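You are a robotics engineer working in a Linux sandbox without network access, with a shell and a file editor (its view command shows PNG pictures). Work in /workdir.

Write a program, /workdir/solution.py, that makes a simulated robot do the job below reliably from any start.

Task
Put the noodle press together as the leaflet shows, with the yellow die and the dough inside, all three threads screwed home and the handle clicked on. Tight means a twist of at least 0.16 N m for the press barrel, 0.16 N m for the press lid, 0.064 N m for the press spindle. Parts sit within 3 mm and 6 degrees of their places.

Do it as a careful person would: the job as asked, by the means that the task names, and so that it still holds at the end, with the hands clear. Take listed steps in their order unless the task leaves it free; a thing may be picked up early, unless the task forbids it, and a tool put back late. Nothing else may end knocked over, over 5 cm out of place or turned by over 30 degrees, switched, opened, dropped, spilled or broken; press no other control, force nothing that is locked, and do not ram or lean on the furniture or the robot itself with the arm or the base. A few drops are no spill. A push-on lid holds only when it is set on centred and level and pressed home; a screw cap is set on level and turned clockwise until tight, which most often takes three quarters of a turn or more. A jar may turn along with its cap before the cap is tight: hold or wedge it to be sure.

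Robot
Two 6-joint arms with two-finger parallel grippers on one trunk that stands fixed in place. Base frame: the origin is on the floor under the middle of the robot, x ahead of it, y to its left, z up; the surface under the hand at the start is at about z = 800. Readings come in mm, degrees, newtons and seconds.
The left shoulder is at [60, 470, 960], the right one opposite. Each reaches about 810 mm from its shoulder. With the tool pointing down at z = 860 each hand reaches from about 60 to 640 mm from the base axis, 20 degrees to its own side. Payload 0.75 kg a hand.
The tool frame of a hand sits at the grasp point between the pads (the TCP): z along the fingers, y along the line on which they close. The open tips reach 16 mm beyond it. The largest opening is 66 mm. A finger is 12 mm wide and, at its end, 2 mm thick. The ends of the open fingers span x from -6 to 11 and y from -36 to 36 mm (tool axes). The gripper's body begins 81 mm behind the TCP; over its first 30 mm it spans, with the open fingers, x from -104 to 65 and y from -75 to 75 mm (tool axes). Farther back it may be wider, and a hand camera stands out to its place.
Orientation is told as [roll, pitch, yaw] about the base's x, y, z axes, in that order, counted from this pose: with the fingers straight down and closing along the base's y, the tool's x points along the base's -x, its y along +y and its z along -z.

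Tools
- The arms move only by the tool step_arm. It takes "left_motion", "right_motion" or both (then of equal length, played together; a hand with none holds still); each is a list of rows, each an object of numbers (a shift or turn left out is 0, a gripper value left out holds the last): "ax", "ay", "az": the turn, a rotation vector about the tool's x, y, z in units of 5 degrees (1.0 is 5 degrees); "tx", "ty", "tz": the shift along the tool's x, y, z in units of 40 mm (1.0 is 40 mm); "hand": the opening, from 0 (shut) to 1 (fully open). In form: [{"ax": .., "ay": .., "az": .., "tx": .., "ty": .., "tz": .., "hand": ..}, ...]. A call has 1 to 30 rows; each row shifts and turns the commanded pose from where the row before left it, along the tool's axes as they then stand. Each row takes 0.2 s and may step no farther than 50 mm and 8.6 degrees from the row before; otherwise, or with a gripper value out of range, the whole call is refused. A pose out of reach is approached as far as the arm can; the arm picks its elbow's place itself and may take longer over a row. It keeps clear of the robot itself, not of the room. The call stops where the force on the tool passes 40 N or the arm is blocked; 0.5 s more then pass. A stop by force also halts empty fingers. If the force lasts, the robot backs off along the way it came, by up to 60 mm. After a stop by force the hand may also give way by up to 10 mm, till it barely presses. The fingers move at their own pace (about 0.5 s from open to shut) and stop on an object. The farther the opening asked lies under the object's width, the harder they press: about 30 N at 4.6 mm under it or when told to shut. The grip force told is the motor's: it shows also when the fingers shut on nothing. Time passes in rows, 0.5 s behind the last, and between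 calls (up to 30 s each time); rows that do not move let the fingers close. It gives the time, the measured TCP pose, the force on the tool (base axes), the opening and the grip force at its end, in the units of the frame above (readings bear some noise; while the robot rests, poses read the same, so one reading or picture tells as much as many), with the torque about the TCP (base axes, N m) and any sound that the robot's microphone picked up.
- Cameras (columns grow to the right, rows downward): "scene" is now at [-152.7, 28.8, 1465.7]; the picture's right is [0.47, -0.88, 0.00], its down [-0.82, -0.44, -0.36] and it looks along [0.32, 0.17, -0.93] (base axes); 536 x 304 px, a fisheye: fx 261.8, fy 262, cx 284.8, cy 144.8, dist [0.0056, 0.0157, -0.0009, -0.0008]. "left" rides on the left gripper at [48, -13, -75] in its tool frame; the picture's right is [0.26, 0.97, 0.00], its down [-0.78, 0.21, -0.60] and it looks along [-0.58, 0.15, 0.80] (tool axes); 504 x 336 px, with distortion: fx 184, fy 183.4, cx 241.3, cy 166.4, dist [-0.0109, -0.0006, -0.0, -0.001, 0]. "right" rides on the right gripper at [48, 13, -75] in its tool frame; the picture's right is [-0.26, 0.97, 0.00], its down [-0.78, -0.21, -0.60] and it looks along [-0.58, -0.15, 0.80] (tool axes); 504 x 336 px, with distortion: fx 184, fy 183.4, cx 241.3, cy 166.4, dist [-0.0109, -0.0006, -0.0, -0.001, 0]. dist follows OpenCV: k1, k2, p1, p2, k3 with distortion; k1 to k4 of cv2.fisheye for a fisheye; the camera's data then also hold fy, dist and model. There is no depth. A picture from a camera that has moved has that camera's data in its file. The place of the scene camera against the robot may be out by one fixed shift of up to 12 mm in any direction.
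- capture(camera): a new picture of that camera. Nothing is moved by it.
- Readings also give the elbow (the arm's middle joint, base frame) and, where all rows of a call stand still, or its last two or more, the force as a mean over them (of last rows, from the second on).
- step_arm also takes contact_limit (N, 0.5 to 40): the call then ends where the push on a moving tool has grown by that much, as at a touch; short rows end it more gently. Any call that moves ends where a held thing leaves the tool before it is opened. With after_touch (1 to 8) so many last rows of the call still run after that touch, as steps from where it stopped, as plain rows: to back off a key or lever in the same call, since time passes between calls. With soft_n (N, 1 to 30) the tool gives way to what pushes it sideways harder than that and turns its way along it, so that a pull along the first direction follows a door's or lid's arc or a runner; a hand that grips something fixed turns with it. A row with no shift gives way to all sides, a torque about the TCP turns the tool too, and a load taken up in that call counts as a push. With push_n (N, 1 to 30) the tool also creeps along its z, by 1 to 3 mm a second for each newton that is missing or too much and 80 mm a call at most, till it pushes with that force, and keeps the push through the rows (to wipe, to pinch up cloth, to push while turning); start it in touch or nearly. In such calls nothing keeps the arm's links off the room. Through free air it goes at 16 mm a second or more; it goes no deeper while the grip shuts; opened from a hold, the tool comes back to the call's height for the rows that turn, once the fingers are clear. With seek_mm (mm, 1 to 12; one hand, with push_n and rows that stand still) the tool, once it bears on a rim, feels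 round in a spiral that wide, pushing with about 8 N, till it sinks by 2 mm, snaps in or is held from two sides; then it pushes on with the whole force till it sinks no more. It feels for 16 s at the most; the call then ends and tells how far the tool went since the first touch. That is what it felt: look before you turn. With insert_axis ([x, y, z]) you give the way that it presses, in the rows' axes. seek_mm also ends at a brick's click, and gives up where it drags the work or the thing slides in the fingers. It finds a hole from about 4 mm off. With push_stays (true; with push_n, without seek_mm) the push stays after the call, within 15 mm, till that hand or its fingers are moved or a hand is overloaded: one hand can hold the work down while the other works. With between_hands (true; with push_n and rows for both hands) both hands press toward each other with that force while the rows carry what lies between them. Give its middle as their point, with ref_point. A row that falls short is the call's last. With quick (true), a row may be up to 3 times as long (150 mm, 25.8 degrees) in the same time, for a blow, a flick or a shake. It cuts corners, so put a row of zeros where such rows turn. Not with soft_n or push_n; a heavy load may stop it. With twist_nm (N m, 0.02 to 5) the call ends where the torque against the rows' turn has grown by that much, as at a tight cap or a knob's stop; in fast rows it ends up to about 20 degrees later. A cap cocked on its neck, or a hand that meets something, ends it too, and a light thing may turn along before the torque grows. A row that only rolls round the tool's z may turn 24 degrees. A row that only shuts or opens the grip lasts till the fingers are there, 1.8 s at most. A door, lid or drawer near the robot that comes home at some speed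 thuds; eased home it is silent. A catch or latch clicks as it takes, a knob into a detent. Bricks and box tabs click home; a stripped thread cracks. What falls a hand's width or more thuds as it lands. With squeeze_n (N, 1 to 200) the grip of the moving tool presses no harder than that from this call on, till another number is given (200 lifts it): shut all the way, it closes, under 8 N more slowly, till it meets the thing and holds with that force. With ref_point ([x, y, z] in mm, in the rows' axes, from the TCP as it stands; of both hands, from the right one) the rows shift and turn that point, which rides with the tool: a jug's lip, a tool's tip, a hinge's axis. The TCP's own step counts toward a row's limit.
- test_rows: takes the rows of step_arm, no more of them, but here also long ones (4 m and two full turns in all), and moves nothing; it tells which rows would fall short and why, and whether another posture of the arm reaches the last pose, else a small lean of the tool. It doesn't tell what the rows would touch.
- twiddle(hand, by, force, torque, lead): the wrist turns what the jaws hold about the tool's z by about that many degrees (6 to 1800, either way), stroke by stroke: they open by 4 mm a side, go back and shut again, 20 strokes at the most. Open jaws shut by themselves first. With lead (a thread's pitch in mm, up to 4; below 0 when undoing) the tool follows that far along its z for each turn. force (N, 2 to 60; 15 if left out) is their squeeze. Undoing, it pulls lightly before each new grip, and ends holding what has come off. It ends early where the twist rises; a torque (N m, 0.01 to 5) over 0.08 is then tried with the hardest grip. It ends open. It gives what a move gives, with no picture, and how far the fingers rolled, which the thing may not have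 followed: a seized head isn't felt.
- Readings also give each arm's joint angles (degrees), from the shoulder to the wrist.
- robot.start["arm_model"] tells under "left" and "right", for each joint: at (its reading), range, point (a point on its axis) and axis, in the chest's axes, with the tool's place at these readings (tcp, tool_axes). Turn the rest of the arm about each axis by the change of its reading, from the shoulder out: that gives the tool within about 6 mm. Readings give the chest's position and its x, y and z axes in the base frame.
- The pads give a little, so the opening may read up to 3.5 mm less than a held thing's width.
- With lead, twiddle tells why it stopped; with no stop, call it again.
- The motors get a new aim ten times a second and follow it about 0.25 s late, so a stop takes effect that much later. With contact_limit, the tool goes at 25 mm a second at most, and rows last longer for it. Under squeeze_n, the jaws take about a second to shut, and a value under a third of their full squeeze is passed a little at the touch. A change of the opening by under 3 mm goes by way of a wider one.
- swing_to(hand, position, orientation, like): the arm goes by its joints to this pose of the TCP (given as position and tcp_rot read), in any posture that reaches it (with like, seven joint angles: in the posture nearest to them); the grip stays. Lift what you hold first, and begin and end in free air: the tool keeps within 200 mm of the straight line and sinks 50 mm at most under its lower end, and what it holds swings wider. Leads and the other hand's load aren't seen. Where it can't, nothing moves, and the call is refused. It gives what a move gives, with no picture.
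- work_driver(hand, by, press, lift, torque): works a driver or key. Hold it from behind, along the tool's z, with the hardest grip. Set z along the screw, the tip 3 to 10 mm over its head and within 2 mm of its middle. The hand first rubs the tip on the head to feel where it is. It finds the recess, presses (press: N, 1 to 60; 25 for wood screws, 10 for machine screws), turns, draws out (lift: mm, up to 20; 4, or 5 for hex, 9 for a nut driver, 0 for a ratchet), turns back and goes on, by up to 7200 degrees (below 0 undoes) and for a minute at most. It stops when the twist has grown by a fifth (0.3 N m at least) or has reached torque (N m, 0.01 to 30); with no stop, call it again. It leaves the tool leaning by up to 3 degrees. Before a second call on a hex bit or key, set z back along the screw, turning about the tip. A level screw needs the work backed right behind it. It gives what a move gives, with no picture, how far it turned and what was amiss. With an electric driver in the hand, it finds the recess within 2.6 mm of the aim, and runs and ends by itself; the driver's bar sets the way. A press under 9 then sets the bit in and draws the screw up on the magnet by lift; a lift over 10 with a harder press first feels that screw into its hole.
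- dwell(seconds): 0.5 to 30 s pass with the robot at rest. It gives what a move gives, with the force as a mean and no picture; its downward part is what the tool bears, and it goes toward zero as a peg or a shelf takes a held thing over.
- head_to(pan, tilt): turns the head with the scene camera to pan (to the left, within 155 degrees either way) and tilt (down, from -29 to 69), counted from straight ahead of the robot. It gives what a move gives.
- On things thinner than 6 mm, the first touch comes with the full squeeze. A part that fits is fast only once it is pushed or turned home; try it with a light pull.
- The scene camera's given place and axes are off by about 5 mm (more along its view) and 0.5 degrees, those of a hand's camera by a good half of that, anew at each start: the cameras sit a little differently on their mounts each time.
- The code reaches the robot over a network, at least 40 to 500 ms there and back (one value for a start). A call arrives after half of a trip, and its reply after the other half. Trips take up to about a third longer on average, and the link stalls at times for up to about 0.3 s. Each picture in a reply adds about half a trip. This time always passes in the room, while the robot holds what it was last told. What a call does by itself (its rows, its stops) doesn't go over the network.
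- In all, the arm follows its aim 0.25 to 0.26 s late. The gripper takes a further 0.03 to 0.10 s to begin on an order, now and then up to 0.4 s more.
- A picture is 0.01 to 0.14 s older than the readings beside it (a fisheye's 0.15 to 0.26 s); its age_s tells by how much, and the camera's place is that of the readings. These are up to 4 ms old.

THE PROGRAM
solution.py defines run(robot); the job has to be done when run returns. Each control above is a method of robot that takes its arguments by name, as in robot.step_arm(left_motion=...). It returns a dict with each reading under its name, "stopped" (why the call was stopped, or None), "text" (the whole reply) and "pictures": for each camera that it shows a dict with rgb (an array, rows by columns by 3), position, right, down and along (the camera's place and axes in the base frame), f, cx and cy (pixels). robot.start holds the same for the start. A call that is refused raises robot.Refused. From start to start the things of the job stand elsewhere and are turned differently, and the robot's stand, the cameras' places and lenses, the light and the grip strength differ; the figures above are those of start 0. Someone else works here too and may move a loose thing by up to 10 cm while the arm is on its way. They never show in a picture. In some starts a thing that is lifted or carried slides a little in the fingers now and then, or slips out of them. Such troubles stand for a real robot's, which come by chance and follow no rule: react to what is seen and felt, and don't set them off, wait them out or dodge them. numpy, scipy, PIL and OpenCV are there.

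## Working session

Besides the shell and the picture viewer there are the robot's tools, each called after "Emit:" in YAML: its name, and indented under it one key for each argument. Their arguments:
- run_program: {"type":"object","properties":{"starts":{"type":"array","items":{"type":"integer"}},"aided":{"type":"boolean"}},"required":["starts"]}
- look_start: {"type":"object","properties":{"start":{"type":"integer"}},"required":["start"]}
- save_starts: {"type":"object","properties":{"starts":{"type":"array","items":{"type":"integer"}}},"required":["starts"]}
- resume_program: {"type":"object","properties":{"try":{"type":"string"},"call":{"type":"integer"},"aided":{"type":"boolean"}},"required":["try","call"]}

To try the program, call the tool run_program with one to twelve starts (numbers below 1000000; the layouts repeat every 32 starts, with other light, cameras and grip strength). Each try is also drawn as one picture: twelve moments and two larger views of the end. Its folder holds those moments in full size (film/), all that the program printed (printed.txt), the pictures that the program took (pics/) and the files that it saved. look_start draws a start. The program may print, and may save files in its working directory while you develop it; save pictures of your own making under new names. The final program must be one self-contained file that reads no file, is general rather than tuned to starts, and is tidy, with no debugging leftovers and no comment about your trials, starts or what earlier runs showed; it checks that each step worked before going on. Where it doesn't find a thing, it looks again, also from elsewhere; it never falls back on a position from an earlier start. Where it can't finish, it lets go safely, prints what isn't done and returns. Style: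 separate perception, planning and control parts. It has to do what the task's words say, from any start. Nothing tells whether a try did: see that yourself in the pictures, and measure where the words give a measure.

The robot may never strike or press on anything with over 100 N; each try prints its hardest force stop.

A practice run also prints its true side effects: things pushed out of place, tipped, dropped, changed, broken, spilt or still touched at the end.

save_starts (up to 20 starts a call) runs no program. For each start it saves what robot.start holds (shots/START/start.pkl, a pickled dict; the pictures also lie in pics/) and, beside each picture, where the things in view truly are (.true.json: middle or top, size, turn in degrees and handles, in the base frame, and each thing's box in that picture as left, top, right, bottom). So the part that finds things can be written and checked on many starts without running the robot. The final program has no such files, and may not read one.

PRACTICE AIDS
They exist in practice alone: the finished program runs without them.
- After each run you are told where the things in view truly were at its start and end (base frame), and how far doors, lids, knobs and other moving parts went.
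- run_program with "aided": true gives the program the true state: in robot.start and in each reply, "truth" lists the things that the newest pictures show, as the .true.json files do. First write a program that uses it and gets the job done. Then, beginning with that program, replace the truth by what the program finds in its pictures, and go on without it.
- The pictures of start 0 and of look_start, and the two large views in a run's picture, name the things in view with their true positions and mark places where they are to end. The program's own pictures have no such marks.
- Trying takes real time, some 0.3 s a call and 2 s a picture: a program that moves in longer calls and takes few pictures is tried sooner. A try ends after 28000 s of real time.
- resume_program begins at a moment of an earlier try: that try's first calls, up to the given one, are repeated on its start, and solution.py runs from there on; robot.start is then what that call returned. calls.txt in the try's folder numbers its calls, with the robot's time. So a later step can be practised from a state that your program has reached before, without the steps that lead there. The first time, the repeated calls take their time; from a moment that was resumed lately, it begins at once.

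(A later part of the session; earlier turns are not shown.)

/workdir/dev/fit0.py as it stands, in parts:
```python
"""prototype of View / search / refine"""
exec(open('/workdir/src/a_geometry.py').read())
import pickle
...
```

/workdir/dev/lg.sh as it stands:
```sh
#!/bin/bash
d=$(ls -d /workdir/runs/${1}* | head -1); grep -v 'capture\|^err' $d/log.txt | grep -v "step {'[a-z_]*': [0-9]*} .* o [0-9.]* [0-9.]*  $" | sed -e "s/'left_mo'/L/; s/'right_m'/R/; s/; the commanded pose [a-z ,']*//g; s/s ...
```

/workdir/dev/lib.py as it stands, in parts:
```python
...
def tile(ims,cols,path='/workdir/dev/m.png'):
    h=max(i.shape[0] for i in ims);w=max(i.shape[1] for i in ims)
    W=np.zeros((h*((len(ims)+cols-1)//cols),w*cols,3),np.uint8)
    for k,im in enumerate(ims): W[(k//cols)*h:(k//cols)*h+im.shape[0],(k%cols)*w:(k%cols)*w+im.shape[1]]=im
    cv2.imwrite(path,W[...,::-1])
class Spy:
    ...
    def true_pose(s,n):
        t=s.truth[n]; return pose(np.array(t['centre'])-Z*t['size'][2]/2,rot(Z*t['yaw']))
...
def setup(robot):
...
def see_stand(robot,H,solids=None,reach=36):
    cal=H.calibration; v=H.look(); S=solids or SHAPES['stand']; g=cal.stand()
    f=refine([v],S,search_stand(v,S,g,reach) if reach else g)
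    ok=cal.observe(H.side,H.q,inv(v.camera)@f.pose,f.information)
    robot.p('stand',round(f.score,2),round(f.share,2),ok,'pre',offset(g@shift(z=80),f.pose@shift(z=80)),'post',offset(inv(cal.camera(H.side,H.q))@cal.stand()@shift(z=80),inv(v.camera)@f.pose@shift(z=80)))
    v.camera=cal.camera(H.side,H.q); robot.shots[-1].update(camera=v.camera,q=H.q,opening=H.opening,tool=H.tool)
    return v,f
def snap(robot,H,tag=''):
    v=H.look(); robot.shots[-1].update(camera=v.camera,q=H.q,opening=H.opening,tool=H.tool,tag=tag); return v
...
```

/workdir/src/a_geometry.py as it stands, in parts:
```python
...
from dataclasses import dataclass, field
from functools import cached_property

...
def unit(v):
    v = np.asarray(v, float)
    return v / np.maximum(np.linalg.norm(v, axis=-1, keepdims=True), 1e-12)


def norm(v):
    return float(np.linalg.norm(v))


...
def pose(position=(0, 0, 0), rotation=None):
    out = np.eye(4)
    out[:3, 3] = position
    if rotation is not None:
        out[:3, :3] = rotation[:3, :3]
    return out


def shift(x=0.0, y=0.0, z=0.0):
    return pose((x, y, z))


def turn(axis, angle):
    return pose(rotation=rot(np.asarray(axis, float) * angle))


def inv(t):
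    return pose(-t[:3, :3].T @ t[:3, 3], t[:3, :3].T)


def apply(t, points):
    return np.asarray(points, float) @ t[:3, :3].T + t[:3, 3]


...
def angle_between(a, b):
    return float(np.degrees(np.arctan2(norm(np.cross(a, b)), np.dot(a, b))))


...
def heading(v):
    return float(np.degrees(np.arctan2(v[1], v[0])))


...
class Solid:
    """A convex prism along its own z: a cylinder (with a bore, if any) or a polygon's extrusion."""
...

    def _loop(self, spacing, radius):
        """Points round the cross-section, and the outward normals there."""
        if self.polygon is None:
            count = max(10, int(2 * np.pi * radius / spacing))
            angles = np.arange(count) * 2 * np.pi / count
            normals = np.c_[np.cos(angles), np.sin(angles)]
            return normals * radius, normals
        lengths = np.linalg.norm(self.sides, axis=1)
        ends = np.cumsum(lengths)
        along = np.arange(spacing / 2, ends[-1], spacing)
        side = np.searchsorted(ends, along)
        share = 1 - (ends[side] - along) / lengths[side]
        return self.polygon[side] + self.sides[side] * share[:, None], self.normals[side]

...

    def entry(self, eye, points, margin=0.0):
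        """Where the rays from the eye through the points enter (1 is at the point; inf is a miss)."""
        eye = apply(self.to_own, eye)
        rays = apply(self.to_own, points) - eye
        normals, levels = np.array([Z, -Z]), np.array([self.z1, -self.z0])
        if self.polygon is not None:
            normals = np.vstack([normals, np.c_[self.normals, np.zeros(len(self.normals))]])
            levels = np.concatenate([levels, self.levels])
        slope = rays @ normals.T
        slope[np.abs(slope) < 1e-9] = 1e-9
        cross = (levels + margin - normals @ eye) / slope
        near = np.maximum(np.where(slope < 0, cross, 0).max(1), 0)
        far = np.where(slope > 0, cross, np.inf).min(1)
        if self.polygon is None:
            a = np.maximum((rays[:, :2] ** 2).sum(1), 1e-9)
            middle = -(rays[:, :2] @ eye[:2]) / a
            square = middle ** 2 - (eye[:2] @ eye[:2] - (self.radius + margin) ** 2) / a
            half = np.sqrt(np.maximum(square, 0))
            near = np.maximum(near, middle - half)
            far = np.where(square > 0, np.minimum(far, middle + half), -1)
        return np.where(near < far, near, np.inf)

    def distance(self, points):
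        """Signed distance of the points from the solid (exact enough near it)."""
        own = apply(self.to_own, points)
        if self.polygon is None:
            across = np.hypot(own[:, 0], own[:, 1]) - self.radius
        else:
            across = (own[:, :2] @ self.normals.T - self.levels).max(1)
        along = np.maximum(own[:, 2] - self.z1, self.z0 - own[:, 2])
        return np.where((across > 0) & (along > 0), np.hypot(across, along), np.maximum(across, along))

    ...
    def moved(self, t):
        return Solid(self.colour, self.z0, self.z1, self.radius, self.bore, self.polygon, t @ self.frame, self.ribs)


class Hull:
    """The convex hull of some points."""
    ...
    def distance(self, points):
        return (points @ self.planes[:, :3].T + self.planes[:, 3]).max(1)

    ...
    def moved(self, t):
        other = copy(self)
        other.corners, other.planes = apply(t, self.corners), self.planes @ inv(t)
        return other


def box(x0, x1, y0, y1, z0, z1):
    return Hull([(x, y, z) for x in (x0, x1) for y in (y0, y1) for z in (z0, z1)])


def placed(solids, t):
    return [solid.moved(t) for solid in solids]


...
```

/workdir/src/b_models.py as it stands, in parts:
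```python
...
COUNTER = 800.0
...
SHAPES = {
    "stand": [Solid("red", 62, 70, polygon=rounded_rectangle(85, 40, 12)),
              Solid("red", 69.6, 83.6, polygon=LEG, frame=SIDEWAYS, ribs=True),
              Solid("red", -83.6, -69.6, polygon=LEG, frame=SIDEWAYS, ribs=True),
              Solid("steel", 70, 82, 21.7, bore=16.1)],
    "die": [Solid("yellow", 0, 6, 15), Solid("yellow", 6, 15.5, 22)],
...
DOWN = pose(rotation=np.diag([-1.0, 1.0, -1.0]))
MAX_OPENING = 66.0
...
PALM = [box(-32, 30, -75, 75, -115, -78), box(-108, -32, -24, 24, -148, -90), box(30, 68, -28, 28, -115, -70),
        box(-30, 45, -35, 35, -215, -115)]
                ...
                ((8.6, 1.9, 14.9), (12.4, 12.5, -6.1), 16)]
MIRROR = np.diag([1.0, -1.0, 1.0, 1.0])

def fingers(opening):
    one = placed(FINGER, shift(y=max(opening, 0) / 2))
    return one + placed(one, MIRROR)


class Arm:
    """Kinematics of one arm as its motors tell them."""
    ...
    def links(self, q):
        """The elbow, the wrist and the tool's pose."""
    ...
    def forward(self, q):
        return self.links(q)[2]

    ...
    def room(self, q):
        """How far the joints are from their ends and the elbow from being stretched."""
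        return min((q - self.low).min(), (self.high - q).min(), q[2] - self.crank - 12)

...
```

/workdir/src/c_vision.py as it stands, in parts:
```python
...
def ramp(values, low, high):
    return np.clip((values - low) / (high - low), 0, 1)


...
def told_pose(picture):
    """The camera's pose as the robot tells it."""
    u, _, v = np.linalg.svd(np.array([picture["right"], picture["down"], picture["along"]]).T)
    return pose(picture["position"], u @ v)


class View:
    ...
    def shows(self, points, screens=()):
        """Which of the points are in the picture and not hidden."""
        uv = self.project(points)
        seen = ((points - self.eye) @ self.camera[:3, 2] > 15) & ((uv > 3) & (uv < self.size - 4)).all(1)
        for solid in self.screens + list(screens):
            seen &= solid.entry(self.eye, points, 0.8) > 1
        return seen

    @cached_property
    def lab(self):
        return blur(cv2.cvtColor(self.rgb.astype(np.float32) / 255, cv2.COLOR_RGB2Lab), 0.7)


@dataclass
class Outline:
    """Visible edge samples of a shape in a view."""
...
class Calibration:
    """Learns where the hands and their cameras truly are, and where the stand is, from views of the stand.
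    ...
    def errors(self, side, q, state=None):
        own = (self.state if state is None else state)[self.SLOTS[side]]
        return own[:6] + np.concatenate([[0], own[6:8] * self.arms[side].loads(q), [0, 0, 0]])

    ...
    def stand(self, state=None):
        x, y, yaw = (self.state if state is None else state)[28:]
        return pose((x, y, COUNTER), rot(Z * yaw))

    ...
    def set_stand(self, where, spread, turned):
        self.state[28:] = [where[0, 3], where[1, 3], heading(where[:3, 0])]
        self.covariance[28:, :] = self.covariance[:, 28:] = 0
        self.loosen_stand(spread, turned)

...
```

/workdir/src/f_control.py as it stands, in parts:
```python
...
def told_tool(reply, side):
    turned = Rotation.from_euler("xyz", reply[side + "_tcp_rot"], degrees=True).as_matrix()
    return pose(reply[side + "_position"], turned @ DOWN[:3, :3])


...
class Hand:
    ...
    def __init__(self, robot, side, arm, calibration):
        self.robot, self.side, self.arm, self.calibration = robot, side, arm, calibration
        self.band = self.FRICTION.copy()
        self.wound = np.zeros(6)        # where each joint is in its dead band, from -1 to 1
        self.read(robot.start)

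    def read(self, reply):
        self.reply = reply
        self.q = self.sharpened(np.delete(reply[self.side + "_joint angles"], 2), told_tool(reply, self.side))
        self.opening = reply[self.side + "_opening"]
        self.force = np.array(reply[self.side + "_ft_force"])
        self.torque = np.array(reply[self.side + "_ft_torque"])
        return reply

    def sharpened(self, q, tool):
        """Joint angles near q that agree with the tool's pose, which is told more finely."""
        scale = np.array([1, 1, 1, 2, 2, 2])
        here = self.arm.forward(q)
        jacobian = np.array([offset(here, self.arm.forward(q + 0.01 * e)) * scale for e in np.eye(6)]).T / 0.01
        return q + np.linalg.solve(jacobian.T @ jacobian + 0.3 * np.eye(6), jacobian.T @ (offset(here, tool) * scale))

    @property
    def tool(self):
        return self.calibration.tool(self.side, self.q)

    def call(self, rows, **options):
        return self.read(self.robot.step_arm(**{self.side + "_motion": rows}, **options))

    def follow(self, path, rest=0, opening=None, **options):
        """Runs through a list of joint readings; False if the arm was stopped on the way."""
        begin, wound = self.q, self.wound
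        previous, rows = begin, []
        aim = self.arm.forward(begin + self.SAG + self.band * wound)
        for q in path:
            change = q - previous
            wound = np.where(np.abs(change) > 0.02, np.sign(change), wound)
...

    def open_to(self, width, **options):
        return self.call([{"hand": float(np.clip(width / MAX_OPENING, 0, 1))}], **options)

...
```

View /workdir/runs/019_start13/film.png

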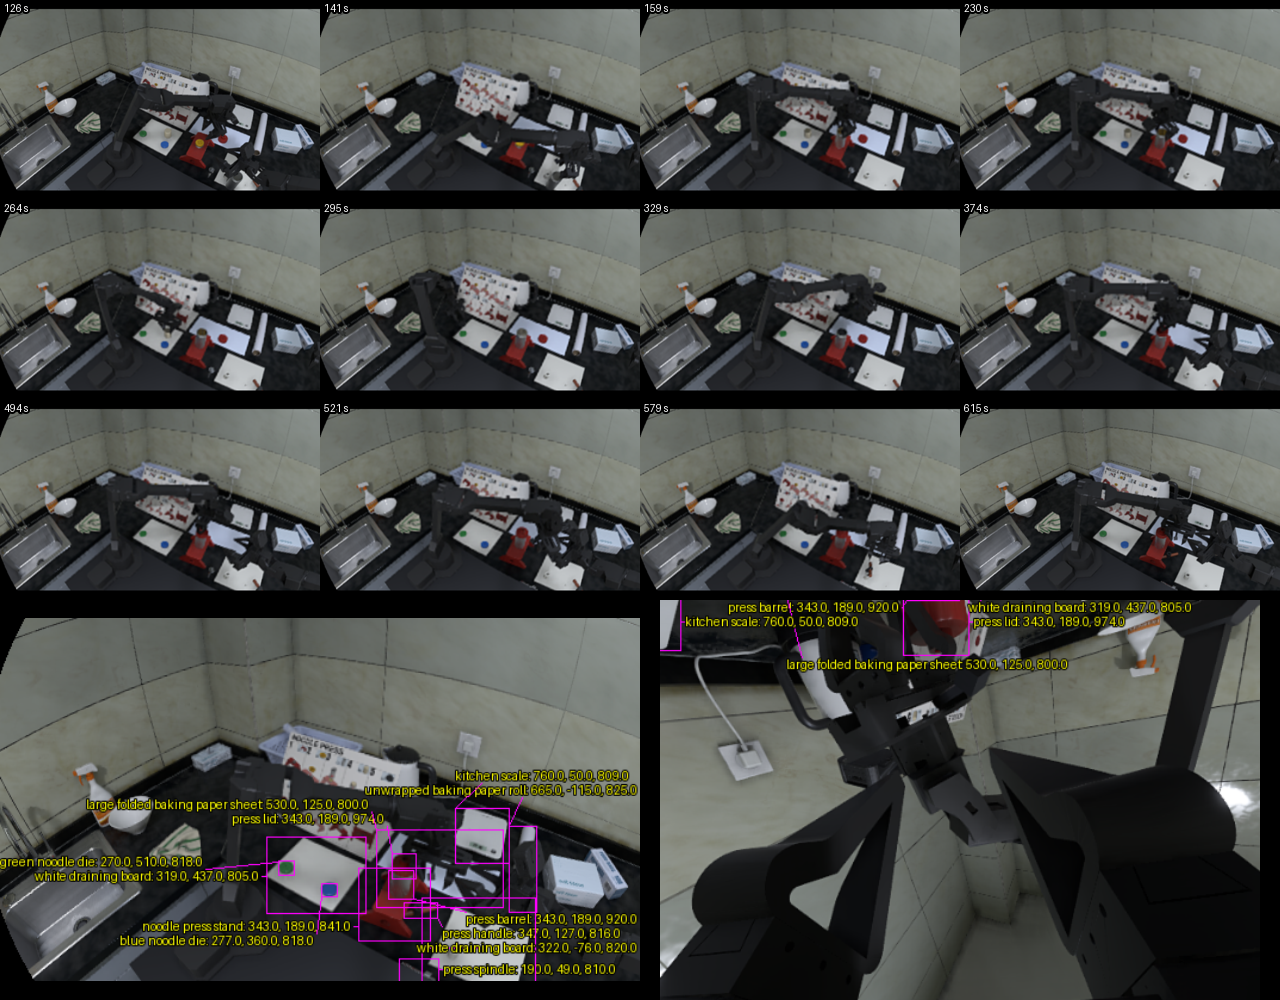

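```bash
cd /workdir; cat solution.py; ls runs/002_start1/pics runs/004_start0/pics runs/005_start22/pics runs/005_start9/pics runs/006_start9/pics| head -80; python3 -c "
import pickle
d=pickle.load(open('shots/5/start.pkl','rb'))
print(d.keys()); print({k:(v if k!='rgb' else v.shape) for k,v in d['pictures']['scene'].items()})
for s in range(32):
    d=pickle.load(open(f'shots/{s}/start.pkl','rb')); print(s,d['head pan, tilt'],d['left_position'],d['right_position'],d['chest position'],d['pictures']['scene']['rgb'].shape, round(d['pictures']['scene']['f']))
"
```

```text
import sys; sys.path.insert(0,'/workdir/dev')
from lib import *
def screw(robot,L,name,tq,lead=3):
    for k in range(5):
        twiddle(robot,L,name,by=1440,force=25,torque=tq,lead=lead); tr(robot,'barrel')
        if L.reply['stopped']: break
@runner
def run(robot):
    cal,hands,_=restore(robot,'c13'); L,R=hands['left'],hands['right']
    goto(robot,L,pose([300,200,1080],tilted(-50,0,0)))
    goto(robot,R,pose([300,-330,1080],DOWN))
    az=heading(cal.stand()[:3,3]-L.arm.shoulder)
    held=pick(robot,L,'barrel',90,-70,66,lift=110)
    goto(robot,L,tool_for(L,held,cal.stand()@shift(z=130),az))
    c=apply(cal.stand(),[0,0,190]); watch=aim_at(c,tilted(heading(c-R.arm.shoulder),75,0),170,20)
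    held,seat=hover(robot,L,'barrel',held,70,az,(55,40,30))
    set_on(robot,L,'barrel',held,seat,az,7,seek=False)
    if robot.truth['barrel']['foot_top_z'][0]>882: L.call([STILL]*2,push_n=4,seek_mm=4)
    regrip(robot,L,'barrel',79,88,az); screw(robot,L,'barrel',.2)
    L.open_to(66); L.slide(shift(z=60)@L.tool); TOWER.extend(placed(SHAPES['barrel'],shift(z=70)))
    held=pick(robot,L,'dough',54,0,60,lift=160)
    held,seat=hover(robot,L,'dough',held,92,az,(110,97,86),refit=False)
    set_on(robot,L,'dough',held,seat,az,41,seek=False)
    L.open_to(52); L.slide(shift(z=50)@L.tool); snap(robot,L); tr(robot,'dough')
    robot.p('=====');goto(robot,L,pose([300,500,1000],DOWN))
    held=pick(robot,L,'piston',31,90,45,lift=200,axis=unit([-.02,.29,.96]),views=((70,-90),(70,0)))
    goto(robot,R,watch)
    held,seat=hover(robot,L,'piston',held,142,az,(60,47,36)); snap(robot,R)
    set_on(robot,L,'piston',held,seat,az,-2,seek=False); snap(robot,R)
    L.open_to(30); L.slide(shift(z=50)@L.tool); snap(robot,L); tr(robot,'piston')
    goto(robot,R,pose([300,-330,1080],DOWN))
    goto(robot,L,shift(z=30)@L.tool); goto(robot,L,pose([470,130,1030],tilted(-40,20,0)))
    held=pick(robot,L,'lid',36,-40,50,lift=60,views=((60,90),(60,0)))
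    goto(robot,L,pose([440,150,1050],L.tool)); goto(robot,R,watch)
    held,seat=hover(robot,L,'lid',held,160,az,(45,32,20)); snap(robot,R)
    set_on(robot,L,'lid',held,seat,az,2,seek=False); snap(robot,R)
    if robot.truth['lid']['foot_top_z'][0]>968: L.call([STILL]*2,push_n=4,seek_mm=4); rel(robot,L,held,seat); snap(robot,R); tr(robot,'lid')
    L.open_to(50); snap(robot,R); tr(robot,'lid')
    regrip(robot,L,'lid',robot.truth['lid']['foot_top_z'][0]-800,36,az,50); screw(robot,L,'lid',.2); snap(robot,R)
    L.open_to(50); L.slide(shift(z=50)@L.tool); snap(robot,L); top=robot.truth['lid']['foot_top_z'][1]-800; TOWER.extend(placed(SHAPES['lid'],shift(z=top-31)))
    goto(robot,R,pose([300,-330,1080],DOWN)); goto(robot,L,pose([239,74,1060],tilted(-60,0,0)))
    held=pick(robot,L,'spindle',80,-50,45,lift=230,views=((60,90),(60,0)))
    goto(robot,R,watch)
    held,seat=hover(robot,L,'spindle',held,top,az,(32,20,9)); snap(robot,R)
    set_on(robot,L,'spindle',held,seat,az,-25,seek=False); snap(robot,R)
    if robot.truth['spindle']['foot_top_z'][0]>top+799: L.call([STILL]*2,push_n=4,seek_mm=4); rel(robot,L,held,seat); snap(robot,R); tr(robot,'spindle')
    L.open_to(32); L.read(robot.dwell(seconds=1)); snap(robot,R); tr(robot,'spindle')
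    screw(robot,L,'spindle',.085); snap(robot,R)
    L.open_to(45); L.slide(shift(z=50)@L.tool); snap(robot,L); pin=robot.truth['spindle']['foot_top_z'][1]-800
    goto(robot,R,pose([300,-330,1080],DOWN))
    yaw=robot.truth['handle']['yaw']
    held=pick(robot,R,'handle',30,yaw,50,lift=60,views=((70,-90),(70,0)))
    g=pose([300,0,841],tilted(0,0,0)); goto(robot,R,shift(z=60)@g); glide(robot,R,g); R.open_to(45); R.slide(shift(z=80)@R.tool); snap(robot,R)
    goto(robot,R,pose([300,-330,1080],DOWN)); goto(robot,L,pose([280,20,1090],tilted(-60,0,0)))
    held=pick(robot,L,'handle',32,0,50,lift=240,views=((70,-90),(70,0)))
    goto(robot,L,pose([290,80,1130],L.tool)); goto(robot,R,shift(z=40)@watch)
    held,seat=hover(robot,L,'handle',held,pin,6,(32,20,9),refit=False); snap(robot,R)
    set_on(robot,L,'handle',held,seat,6,-16,seek=False); snap(robot,R)
    for p in (4,8,15,25):
        L.call([STILL]*5,push_n=p,**({'seek_mm':4} if p==4 else {})); rel(robot,L,held,seat); snap(robot,R); tr(robot,'handle')
        if 'click' in L.reply['text']: break
    L.open_to(50); L.slide(shift(z=50)@L.tool); snap(robot,L); snap(robot,R); tr(robot,'handle','spindle','lid')
runs/002_start1/pics:
000_left.json
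000_left.png
000_right.json
000_right.png
000_scene.json
000_scene.png

runs/004_start0/pics:
000_left.json
000_left.png
000_right.json
000_right.png
000_scene.json
000_scene.png
002_left.json
002_left.png
004_left.json
004_left.png
006_left.json
006_left.png
009_left.json
009_left.png
011_left.json
011_left.png
013_left.json
013_left.png
017_left.json
017_left.png
019_scene.json
019_scene.png

runs/005_start22/pics:
000_left.json
000_left.png
000_right.json
000_right.png
000_scene.json
000_scene.png
005_scene.json
005_scene.png
010_left.json
010_left.png
012_left.json
012_left.png
019_left.json
019_left.png
021_left.json
021_left.png
028_left.json
028_left.png
030_left.json
030_left.png
038_right.json
038_right.png
041_right.json
041_right.png
047_right.json
047_right.png
050_right.json
050_right.png
056_left.json
056_left.png
059_left.json
059_left.png
065_right.json
065_right.png
068_right.json
068_right.png

runs/005_start9/pics:
000_left.json
000_left.png
000_right.json
000_right.png
000_scene.json
000_scene.png
005_scene.json
005_scene.png
010_left.json
dict_keys(['stopped', 'text', 't', 'left_position', 'left_tcp_rot', 'left_ft_force', 'left_ft_torque', 'left_opening', 'left_finger_force', 'left_joint angles', 'left_elbow', 'right_position', 'right_tcp_rot', 'right_ft_force', 'right_ft_torque', 'right_opening', 'right_finger_force', 'right_joint angles', 'right_elbow', 'chest position', 'chest axes', 'head pan, tilt', 'pictures', 'arm_model'])
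{'position': array([-103.5,  -17. , 1527.6]), 'right': array([-0.1622, -0.9868,  0.    ]), 'down': array([-0.4629,  0.0761, -0.8831]), 'along': array([ 0.8714, -0.1433, -0.4691]), 'f': 261.8, 'cx': 284.8, 'cy': 144.8, 'fy': 262.0, 'dist': array([ 0.0056,  0.0157, -0.0009, -0.0008]), 'model': 'fisheye', 'age_s': 0.222, 'rgb': (304, 536, 3)}
0 [27.9, 68.8] [346.6, 411.9, 1131.5] [395.4, -469.3, 1035.8] [-0.0, 0.0, 960.2] (304, 536, 3) 262
1 [34.3, 58.6] [319.6, 269.8, 1120.9] [287.1, -29.4, 1045.1] [0.0, 0.0, 959.9] (304, 536, 3) 262
2 [29.7, 44.4] [285.8, 209.2, 1116.6] [284.6, -47.1, 1045.6] [-0.1, 0.2, 960.1] (304, 536, 3) 262
3 [20.5, 44.5] [320.7, 339.8, 1068.8] [395.4, -471.1, 1035.3] [-0.1, 0.0, 960.0] (304, 536, 3) 262
4 [24.4, 59.0] [321.5, 267.1, 1129.8] [286.1, -33.1, 1045.3] [0.1, -0.0, 960.0] (304, 536, 3) 262
5 [-9.3, 28.0] [291.5, 201.5, 1133.5] [375.4, -648.7, 1036.2] [-0.0, 0.1, 960.0] (304, 536, 3) 262
6 [17.6, 33.2] [320.9, 267.9, 1124.3] [285.4, -40.5, 1045.6] [0.1, -0.1, 960.1] (304, 536, 3) 262
7 [6.5, 33.8] [337.9, 245.4, 1048.6] [281.0, -60.1, 1046.8] [-0.0, 0.1, 959.9] (304, 536, 3) 262
8 [21.4, 36.4] [323.3, 142.0, 1047.1] [328.6, -128.6, 1047.3] [-0.1, 0.2, 959.9] (304, 536, 3) 262
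9 [13.6, 51.4] [304.5, 180.5, 1127.9] [279.3, -72.7, 1046.2] [0.0, 0.1, 960.0] (304, 536, 3) 262
10 [16.9, 68.8] [329.2, 257.4, 1113.3] [280.1, -67.6, 1046.8] [-0.0, -0.1, 960.2] (304, 536, 3) 262
11 [1.3, 33.7] [313.8, 163.4, 1048.1] [269.2, -106.1, 1081.2] [0.0, 0.0, 960.0] (304, 536, 3) 262
12 [22.3, 49.2] [326.0, 135.6, 1047.5] [324.6, -138.0, 1047.2] [0.0, 0.1, 959.9] (304, 536, 3) 262
13 [34.2, 35.4] [290.0, 302.4, 1155.0] [395.8, -469.1, 1035.6] [-0.0, -0.2, 959.9] (304, 536, 3) 262
14 [10.5, 28.4] [261.6, 122.5, 1077.8] [261.0, -123.6, 1071.3] [0.0, 0.0, 960.0] (304, 536, 3) 262
15 [-15.2, 32.7] [256.5, 133.8, 1107.8] [281.6, -59.5, 1045.9] [0.2, -0.2, 960.0] (304, 536, 3) 262
16 [27.9, 50.3] [372.9, 331.9, 1103.7] [286.0, -39.2, 1080.7] [0.1, 0.0, 960.0] (304, 536, 3) 262
17 [-11.8, 45.4] [317.4, 154.6, 1047.7] [335.3, -106.9, 1046.6] [0.1, -0.1, 960.0] (304, 536, 3) 262
18 [-15.8, 48.5] [311.7, 167.4, 1104.8] [282.0, -58.6, 1046.0] [0.0, -0.1, 960.0] (304, 536, 3) 262
19 [22.5, 68.8] [302.4, 182.9, 1105.5] [338.0, -99.5, 1046.4] [0.0, 0.2, 960.0] (304, 536, 3) 262
20 [-9.9, 48.0] [323.5, 142.6, 1046.3] [331.2, -121.1, 1046.1] [0.0, -0.2, 960.0] (304, 536, 3) 262
21 [22.2, 54.7] [309.3, 282.1, 1149.2] [287.6, -19.1, 1045.2] [-0.0, 0.1, 959.9] (304, 536, 3) 262
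22 [22.9, 68.0] [306.4, 176.9, 1100.1] [335.1, -108.5, 1045.4] [0.2, 0.0, 960.0] (304, 536, 3) 262
23 [11.4, 29.5] [292.0, 200.6, 1131.3] [283.3, -51.9, 1046.9] [0.1, 0.0, 960.0] (304, 536, 3) 262
24 [-5.9, 54.4] [286.6, 207.1, 1125.5] [287.6, -18.2, 1044.9] [0.0, -0.1, 960.1] (304, 536, 3) 262
25 [-6.2, 37.5] [315.8, 158.5, 1047.0] [315.8, -158.0, 1082.2] [-0.1, 0.2, 960.1] (304, 536, 3) 262
26 [25.7, 37.9] [352.3, 382.0, 1147.7] [287.9, -17.7, 1045.1] [0.2, 0.0, 960.0] (304, 536, 3) 262
27 [-12.3, 68.8] [325.8, 262.6, 1089.7] [287.7, -18.5, 1046.0] [-0.1, 0.1, 960.1] (304, 536, 3) 262
28 [13.3, 68.8] [327.3, 132.8, 1047.2] [310.7, -168.0, 1115.6] [0.0, 0.2, 960.0] (304, 536, 3) 262
29 [20.3, 34.1] [292.2, 198.9, 1120.0] [284.2, -49.2, 1046.5] [0.2, -0.2, 960.1] (304, 536, 3) 262
30 [12.9, 38.7] [328.3, 128.4, 1047.2] [266.2, -111.5, 1074.0] [0.1, 0.1, 960.1] (304, 536, 3) 262
31 [36.5, 61.7] [308.7, 173.8, 1092.9] [334.6, -110.3, 1047.4] [0.1, -0.2, 960.0] (304, 536, 3) 262
```

```bash
cd /workdir; python3 - <<'E'
import sys; sys.path.insert(0,'dev')
from lib import *
import json
d=pickle.load(open('shots/5/start.pkl','rb'))
print(d['arm_model']['left']['range'],d['arm_model']['right']['range'])
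for s in range(32):
    T={}
    for c in('scene','left','right'):
        for t in json.load(open(f'shots/{s}/pics/000_{c}.true.json'))['things']: T[t['name']]=t
    o=[]
    for n in ('noodle press leaflet','large folded baking paper sheet','kettle lid','full tissue pack','unwrapped baking paper roll'):
        if n in T: o.append(f"{n.split()[-1][:4]} {[int(x) for x in T[n]['centre']]} {T[n].get('yaw','')}")
    if s<32 and s%2==0: print(s,*o)
    if s==2: print(T.get('large folded baking paper sheet'))
E
dev/lg.sh 019 230 | grep -i 'STOP\|seek\|contact' | head -20
```

```text
[[-175.0, 175.0], [-104.0, 70.0], [0.0, 0.0], [2.0, 178.0], [-175.0, 175.0], [-105.0, 126.0], [-175.0, 175.0]] [[-175.0, 175.0], [-104.0, 70.0], [0.0, 0.0], [2.0, 178.0], [-175.0, 175.0], [-105.0, 126.0], [-175.0, 175.0]]
0 leaf [533, 526, 933] -92.0 lid [751, 385, 1015]  pack [661, -296, 836] 
2 shee [582, 75, 800] 
{'name': 'large folded baking paper sheet', 'centre': [582.0, 75.0, 800.0], 'corners': [[668.0, -105.0, 800.0], [667.0, 255.0, 800.0], [502.0, 255.0, 800.0], [503.0, -105.0, 800.0]], 'top_z': 801.0, 'own_corners': [[503.0, -105.0, 800.0], [503.0, -105.0, 800.0], [502.0, 255.0, 800.0], [502.0, 255.0, 800.0]], 'lies_open': 0.52, 'box': [240, 166, 398, 222]}
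4 leaf [640, 435, 933] -90.0 shee [632, 25, 800] 
6
8 leaf [531, 426, 933] -88.0 shee [532, 25, 800]  roll [665, -215, 825] 0.0
10 leaf [540, 485, 933] -90.0 shee [532, 75, 800]  lid [751, 334, 1015] 
12 shee [632, 25, 800] 
14
16 leaf [540, 535, 933] -90.0 shee [532, 125, 800]  lid [751, 384, 1015] 
18 leaf [519, 429, 933] -89.0 shee [532, 25, 800] 
20 shee [632, 25, 800] 
22 leaf [590, 435, 933] -90.0 shee [583, 26, 800] 
24 shee [632, 75, 800] 
26 leaf [533, 503, 933] -90.0 shee [533, 75, 800]  lid [751, 335, 1015] 
28 leaf [590, 435, 933] -90.0 shee [582, 25, 800] 
30 shee [682, 25, 800] 
 #119 158.5 step {L: 7 contact: 4} [338.8 185.1 971.9] [-4.2 -1.4 -38.9] F [0.7 -2.1 0.1] T [0.05 -0.02 0.02] o 51.3 25.1 STOP7: touch
 #154 274.8 step {L: 12 contact: 4} [338.6 186.4 988.5] [-3.2 -1.8 -38.9] F [0.1 0.9 5] T [0.06 0.22 -0.02] o 39.4 25.2 
 #183 315.9 step {L: 10 contact: 4} [336.2 186.8 975.1] [-3.4 -3.1 -39] F [1 0.3 -1.3] T [-0.11 -0.12 -0.01] o 20.3 25.1 STOP10: touch
 #215 355.9 step {L: 5 contact: 4} [335 185.5 1006.1] [-2.9 -2.9 -39.6] F [0 -1.3 -3.1] T [-0.11 -0.15 0.04] o 23.5 25.5 STOP5: touch
 #218 373.6 step {L: 2 push_n: 4 seek_mm: 4} [336.9 187.2 1005.3] [-3.4 -2.4 -40.2] F [-7.3 3.1 6.5] T [-0.19 0.04 -0.11] o 23.5 25.5 {the left tool went since the first touch: [1.6 1.6 -0.4]}
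 #251 516.7 step {L: 9} [232.8 65.7 1039.6] [-4.1 -0.6 -44.9] F [1 -1.4 1.1] T [-0.01 0 -0.02] o 0 18.8 STOP8: the held thing left the tool
 #261 527.9 step {L: 9 contact: 4} [341.2 187.7 1045.9] [-8.5 -1.9 -39.7] F [4.1 -3 1.3] T [0.05 0.03 -0.03] o 0 19.3 
 #313 594.4 step {L: 10} [340 130.7 969.5] [-11.7 -2.9 6.4] F [-0.9 0 -1.4] T [0 -0.08 -0.06] o 22.3 25.3 STOP10: the force on the tool passed its limit at 46 N (the readings are from after the stop)
 #315 596.6 step {L: 9} [339.7 127.7 965.5] [-13.9 -4.5 5.9] F [0 0.3 -1.3] T [-0.01 -0.07 -0.11] o 22.3 25 STOP6: the force on the tool passed its limit at 44 N (the readings are from after the stop)
 #317 598.7 step {L: 10} [339.9 123.6 959.4] [-15.4 -5.9 5.2] F [1.1 -1.8 0] T [0.09 -0.09 -0.07] o 22.3 25.4 STOP6: the force on the tool passed its limit at 45 N (the readings are from after the stop)
 #320 600.7 step {L: 30 contact: 4} [339.8 123.4 959.5] [-15.4 -5.8 5.2] F [-0.6 -0.7 -0.3] T [0.02 -0.1 -0.05] o 22.6 25.4 STOP2: touch
 #323 608 step {L: 5 push_n: 4 seek_mm: 4} [341.8 118.1 934.2] [-12 -4.7 5.1] F [-1.7 1.1 2.1] T [0.11 0 0.03] o 22.6 25.5 STOP5: it sank and bears again or is held from two sides{the left tool went since the first touch: [0.4 -2 
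```

```bash
cd /workdir; python3 - <<'E'
import sys; sys.path.insert(0,'dev')
from lib import *
ims=[]
for s,c in((1,'left'),(2,'left'),(2,'right'),(9,'right')):
    d=pickle.load(open(f'shots/{s}/start.pkl','rb')); ims.append(d['pictures'][c]['rgb'])
tile(ims,2)
E
```

```text
(no output)
```

View /workdir/dev/m.png

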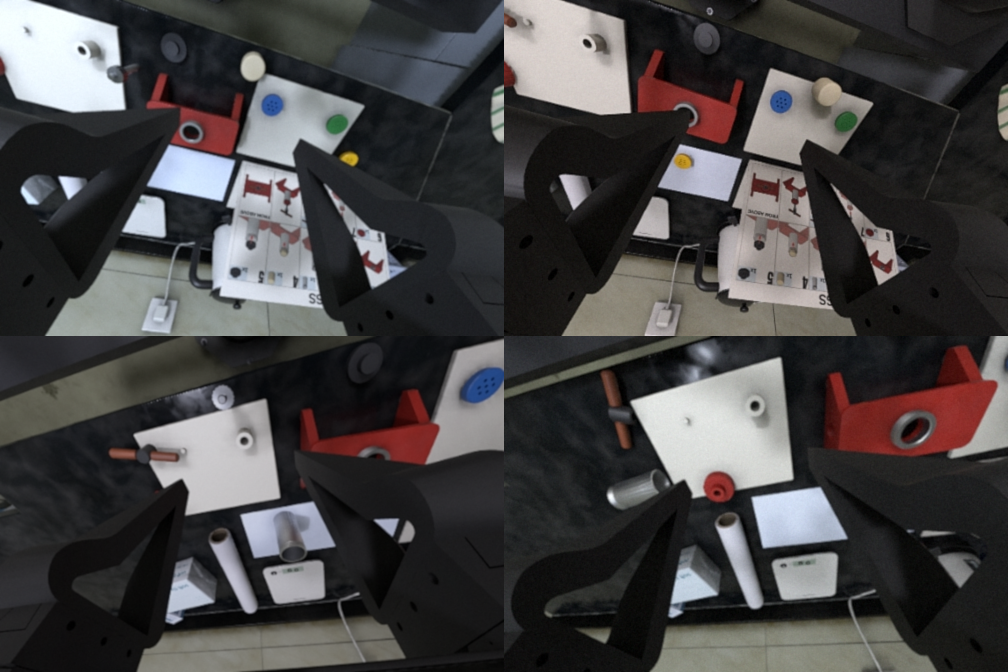

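```bash
cd /workdir; python3 - <<'E'
import re
p='src/a_geometry.py'; s=open(p).read()
s=s.replace("from functools import cached_property","from functools import cached_property, lru_cache\nfrom itertools import product")
s=s.replace("""            across = np.hypot(own[:, 0], own[:, 1]) - self.radius
        else:""","""            radial = np.hypot(own[:, 0], own[:, 1])
            across = np.maximum(radial - self.radius, self.bore - radial if self.bore else -np.inf)
        else:""")
s=s.replace("""    def _loop(self, spacing, radius):""","""    @cached_property
    def ball(self):
        \"\"\"The middle and the radius of a sphere round the solid.\"\"\"
        across = self.radius or np.linalg.norm(self.polygon, axis=1).max()
        return apply(self.frame, Z * (self.z0 + self.z1) / 2), np.hypot(across, (self.z1 - self.z0) / 2)

    def _loop(self, spacing, radius):""")
s=s.replace("""    def entry(self, eye, points, margin=0.0):
        slope = (points - eye)""","""    @property
    def ball(self):
        middle = self.corners.mean(0)
        return middle, np.linalg.norm(self.corners - middle, axis=1).max()

    def entry(self, eye, points, margin=0.0):
        slope = (points - eye)""")
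open(p,'w').write(s)
E
cat > src/e_planning.py <<'E'


# ======================================================================================
# Planning
# ======================================================================================

PLENTY = 40.0       # clearances beyond this are not told apart


@lru_cache(maxsize=None)
def gripper_skin(opening):
    """Points on the gripper in the tool's frame, densest at the fingertips."""
    blades = fingers(opening)
    tips = np.vstack([blade.skin(4) for blade in blades[::2]])
    return np.vstack([tips[tips[:, 2] > -8]] + [blade.skin(13) for blade in blades] + [part.skin(26) for part in PALM])


def clearance(points, solids, floor=COUNTER):
    """For each point, how far it is from the solids and the floor."""
    gaps = np.minimum(points[:, 2] - floor, 2 * PLENTY)
    low, high = points.min(0), points.max(0)
    for solid in solids:
        middle, radius = solid.ball
        if norm(middle - np.clip(middle, low, high)) < radius + 2 * PLENTY:
            near = ((points - middle) ** 2).sum(1) < (radius + 2 * PLENTY) ** 2
            gaps[near] = np.minimum(gaps[near], solid.distance(points[near]))
    return gaps


def aimed(bearing, lean, spin=0.0):
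    """The orientation of a tool that points down, leans towards a bearing and is rolled about itself."""
    return turn(Z, bearing) @ turn(Y, -lean) @ DOWN @ turn(Z, spin)


class Reach:
    """Tells where one arm can go, and by which way."""
    FOREARM = 32.0
    SIGHT = unit([-0.31, 0, 0.95])      # in the tool's frame: the camera looks this way over the fingertips

    def __init__(self, side, calibration):
        self.side, self.calibration, self.arm = side, calibration, calibration.arms[side]

    def joints(self, tool):
        q = self.calibration.joints(self.side, tool)
        return q if q is not None and self.arm.room(q) > 2 else None

    def strain(self, q):
        """How poorly the arm is placed for fine work: stretched, near a joint's end or with a straight wrist."""
        return (2.0 * ramp(q[2] - self.arm.crank, 50, 12) ** 2 + 1.5 * ramp(self.arm.room(q), 12, 0) ** 2
                + 2.0 * ramp(abs(q[4]), 28, 5) ** 2 + (q[3] / 90) ** 2)

    def gap(self, q, opening, obstacles, load=None):
        """The clearance of the forearm, the gripper and its load (points in the tool's frame)."""
        elbow, wrist, tool = self.arm.links(q + self.calibration.errors(self.side, q))
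        skin = gripper_skin(2 * round(opening / 2))
        points = apply(tool, skin if load is None else np.vstack([skin, load]))
        return min(clearance(points, obstacles + [TRUNK]).min(), PLENTY,
                   clearance(np.linspace(elbow, wrist, 8), obstacles).min() - self.FOREARM)

    def between(self, start, goal, pace):
        """Joint readings from start (left out) to goal, the tool moving by about pace in each."""
        travel = norm(self.arm.forward(goal)[:3, 3] - self.arm.forward(start)[:3, 3])
        count = int(np.ceil(max(np.abs(goal - start).max() * 5.4 / pace, travel / pace, 1)))
        return list(np.linspace(start, goal, count + 1)[1:])

    def raised(self, q, height, drawn):
        """Readings with the tool lifted to a height, and drawn in towards the shoulder at least that far."""
        tool = self.calibration.tool(self.side, q)
        inward = unit((self.arm.shoulder - tool[:3, 3]) * [1, 1, 0])
        for further in (0, 30, 60, 100, 150):
            q = self.joints(pose(inward * (drawn + further) + Z * max(height - tool[2, 3], 0)) @ tool)
            if q is not None:
                return q
        return None

    def route(self, start, goal, opening, obstacles, load=None, margin=25.0):
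        """Corner postures of the lowest way to the goal that keeps the margin, else of the clearest; or None."""
        ends = [self.calibration.tool(self.side, q)[:3, 3] for q in (start, goal)]
        end_gaps = [self.gap(q, opening, obstacles, load) for q in (start, goal)]

        def spare(corners, beat):
            least = np.inf
            for a, b in zip([start] + corners, corners):
                for q in self.between(a, b, 25):
                    place = self.calibration.tool(self.side, q)[:3, 3]
                    wanted = min([margin] + [gap - 3 + 0.15 * norm(place - end) for gap, end in zip(end_gaps, ends)])
                    least = min(least, self.gap(q, opening, obstacles, load) - wanted)
                    if least < beat:
                        return least
            return least

        top = max(end[2] for end in ends)
        options = [[goal]]
        for drawn, height in product((0, 90), top + np.array([0, 40, 90, 150, 230])):
            up, down = self.raised(start, height, drawn), self.raised(goal, height, drawn)
            lift, sink = (self.raised(q, min(height, end[2] + 90), 0) for q, end in zip((start, goal), ends))
            options.append([lift, up, down, sink, goal] if drawn else [up, down, goal])
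        best, most = None, -0.6 * margin
        for corners in options:
            if all(q is not None for q in corners) and (least := spare(corners, most)) > most:
                best, most = corners, least
                if most >= 0:
                    break
        return best

    def viewpoints(self, target, distance, obstacles, start, earlier=(), slant=33.0):
        """Postures from which the camera sees the target, the best first; earlier lines of sight are shunned."""
        bearing = heading(target - self.arm.shoulder)
        options = []
        for swung, lean, spin in product((0, -30, 30, -60, 60), (-15, 0, 15, 30, 45, 60), (0, -50, 50, -100, 100, -150, 150)):
            tool = aimed(bearing + swung, lean, spin)
            sight = tool[:3, :3] @ self.SIGHT
            tool[:3, 3] = target - sight * distance - tool[:3, :3] @ self.calibration.mounts[self.side][:3, 3]
            q = self.joints(tool)
            if q is not None:
                alike = sum(4 * ramp(angle_between(sight, other), 50, 0) ** 2 for other in earlier)
                cost = ((angle_between(sight, -Z) - slant) / 18) ** 2 + np.abs(q - start).max() / 150
                options.append((cost + alike + 0.5 * self.strain(q), q, target - sight * distance))
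        for _, q, eye in sorted(options, key=lambda option: option[0]):
            around = target + 12 * np.array([X, -X, Y, -Y])
            hidden = any((solid.entry(eye, around) < 1 - 30 / distance).any() for solid in obstacles)
            if not hidden and self.gap(q, MAX_OPENING, obstacles) > 22:
                yield q
E
python3 - <<'E'
p='/workdir/src/b_models.py'; s=open(p).read()
s=s.replace("MIRROR = np.diag","TRUNK = box(-300, 125, -560, 560, 700, 900)\nMIRROR = np.diag")
open(p,'w').write(s)
p='/workdir/src/f_control.py'; s=open(p).read()
s=s.replace('''    def open_to(self''','''    def travel(self, corners, pace=40.0):
        """Moves by the joints through those postures; False if the arm was stopped or did not get there."""
        path = []
        for a, b in zip([self.q] + corners, corners):
            if np.abs(b - a).max() > 0.01:
                path += self.reach.between(a, b, pace)
        if path and not self.follow(path, rest=1):
            return False
        if np.abs(self.q - corners[-1]).max() > 20:
            goal = self.arm.forward(corners[-1] + self.SAG)
            turned = Rotation.from_matrix(goal[:3, :3] @ DOWN[:3, :3].T).as_euler("xyz", degrees=True)
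            try:
                self.read(self.robot.swing_to(hand=self.side, position=goal[:3, 3].tolist(), orientation=turned.tolist(),
                                              like=np.insert(corners[-1], 2, 0).tolist()))
            except self.robot.Refused:
                return False
            self.wound = np.zeros(6)
        return np.abs(self.q - corners[-1]).max() <= 20

    def open_to(self''')
s=s.replace("        self.band = self.FRICTION.copy()","        self.reach = Reach(side, calibration)\n        self.band = self.FRICTION.copy()")
open(p,'w').write(s)
E
cat > solution.py <<'E'
import sys; sys.path.insert(0,'/workdir/dev')
from lib import *
def obstacles(robot,skip=None):
    o=[]
    for n,t in robot.truth.items():
        if n==skip: continue
        if n=='stand': o+=placed(SHAPES['stand'],robot.true_pose(n))
        elif n in SHAPES or 'die' in n:
            r=max(t['size'][:2] if t['tilt']<30 else t['size'])/2; o.append(Solid('x',t['foot_top_z'][0],t['foot_top_z'][1],r,frame=shift(*t['centre'][:2])))
        elif 'leaflet' in n: o.append(Hull([(x,y,0) for x in(-210,210) for y in(-97,97)]+[(-210,0,265),(210,0,265)]).moved(robot.true_pose(n)))
    return o
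def go(robot,H,q,skip=None):
    t=time.process_time(); c=H.reach.route(H.q,q,66,obstacles(robot)); t=time.process_time()-t
    if c is None: robot.p('NO ROUTE',q); return False
    ok=H.travel(c); robot.p('route',len(c),round(t,2),ok,H.q-q); return ok
def got(robot,H,T):
    q=H.reach.joints(T)
    if q is None: robot.p('NO IK',T[:3,3]); return False
    return go(robot,H,q)
def view(robot,H,c,far,earlier,tag,skip=None,slant=33):
    t=time.process_time()
    for q in H.reach.viewpoints(c,far,obstacles(robot,skip),H.q,earlier,slant):
        robot.p('vp',round(time.process_time()-t,2))
        if go(robot,H,q): return True
        break
    return False
@runner
def run(robot):
    cal,hands=setup(robot); L,R=hands['left'],hands['right']
    robot.head_to(pan=8,tilt=46); robot.capture(camera='scene')
    park={h:pose([270,s*470,1130],aimed(0,0)) for h,s in(('left',1),('right',-1))}
    for h in('right','left'): got(robot,hands[h],park[h]); snap(robot,hands[h],'park')
    for pan,tl in((8,46),(-22,46),(38,46)):
        robot.head_to(pan=pan,tilt=tl); robot.dwell(seconds=.5); robot.capture(camera='scene'); robot.shots[-1]['tag']='head'
    robot.head_to(pan=8,tilt=46)
    cal.set_stand(robot.true_pose('stand')@shift(4,-3)@turn(Z,2),10,4)
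    c=apply(cal.stand(),[0,0,70])
    for h,H in hands.items():
        earlier=[]
        for far,slant in((290,30),(230,35),(200,20),(200,45),(200,30),(200,40),(220,15)) if h=='left' else((300,45),(240,45),(220,35),(220,55),(220,45),(220,30)):
            if view(robot,H,c,far,earlier,'stand','stand',slant):
                v,f=see_stand(robot,H); robot.shots[-1]['tag']='stand'; earlier.append(unit(c-v.eye))
        robot.p(cal.state,'\n',np.sqrt(np.diag(cal.covariance)))
        s=1 if h=='left' else -1
        for y in(130,200,270,470,540):
            if got(robot,H,pose([290,s*y,1140],aimed(0,-12))): snap(robot,H,'arc')
        for y in(130,400):
            if got(robot,H,pose([430,s*y,1120],aimed(-s*30,20,-s*150))) or got(robot,H,pose([430,s*y,1120],aimed(-s*30,20,s*150))): snap(robot,H,'over')
        got(robot,H,park[h])
    for h,H in hands.items():
        for n in('die','dough','piston','barrel','lid','spindle','handle'):
            c=np.array(robot.truth[n]['centre'])
            if (c[1]>40)!=(h=='left'): continue
            earlier=[]
            for far in(230,180):
                c=np.array(robot.truth[n]['centre'])
                if view(robot,H,c,far,earlier,n,n):
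                    v=snap(robot,H,'near '+n); earlier.append(unit(c-v.eye))
        got(robot,H,park[h])
    pickle.dump(dict(state=cal.state,cov=cal.covariance,mounts=cal.mounts,truth=robot.truth,start=robot.start),open('cal.pkl','wb'))
E
python3 - <<'E'
import sys; sys.path.insert(0,'/workdir/dev')
from lib import *
d=pickle.load(open('/workdir/shots/5/start.pkl','rb'))
arms={h:Arm(h,d) for h in('left','right')}; mounts={h:inv(told_tool(d,h))@told_pose(d['pictures'][h]) for h in arms}
cal=Calibration(arms,mounts); r=Reach('left',cal); print(len(gripper_skin(66)))
q0=r.joints(pose([270,470,1130],aimed(0,0))); S=placed(SHAPES['stand'],shift(460,150,800))
t=time.time(); qs=list(r.viewpoints(np.array([460,150,870.]),200,S,q0)); print(len(qs),time.time()-t,qs[0])
t=time.time(); print(r.route(q0,qs[0],66,S),time.time()-t)
t=time.time(); print(r.route(r.joints(pose([460,350,880],DOWN)),r.joints(pose([400,-20,880],aimed(-50,20))),66,S),time.time()-t)
E
```

```text
462
164 0.7469825744628906 [37.02 12.4  88.76  0.48 61.89 -1.82]
[array([37.02, 12.4 , 88.76,  0.48, 61.89, -1.82])] 0.16169476509094238
[array([16.71, 12.41, 89.02, -0.  , 76.7 , 16.71]), array([55.93, 36.24, 52.59, -2.17, 69.06,  6.35]), array([55.93, 39.54, 64.11, -2.49, 54.27,  7.03])] 0.2841949462890625
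```

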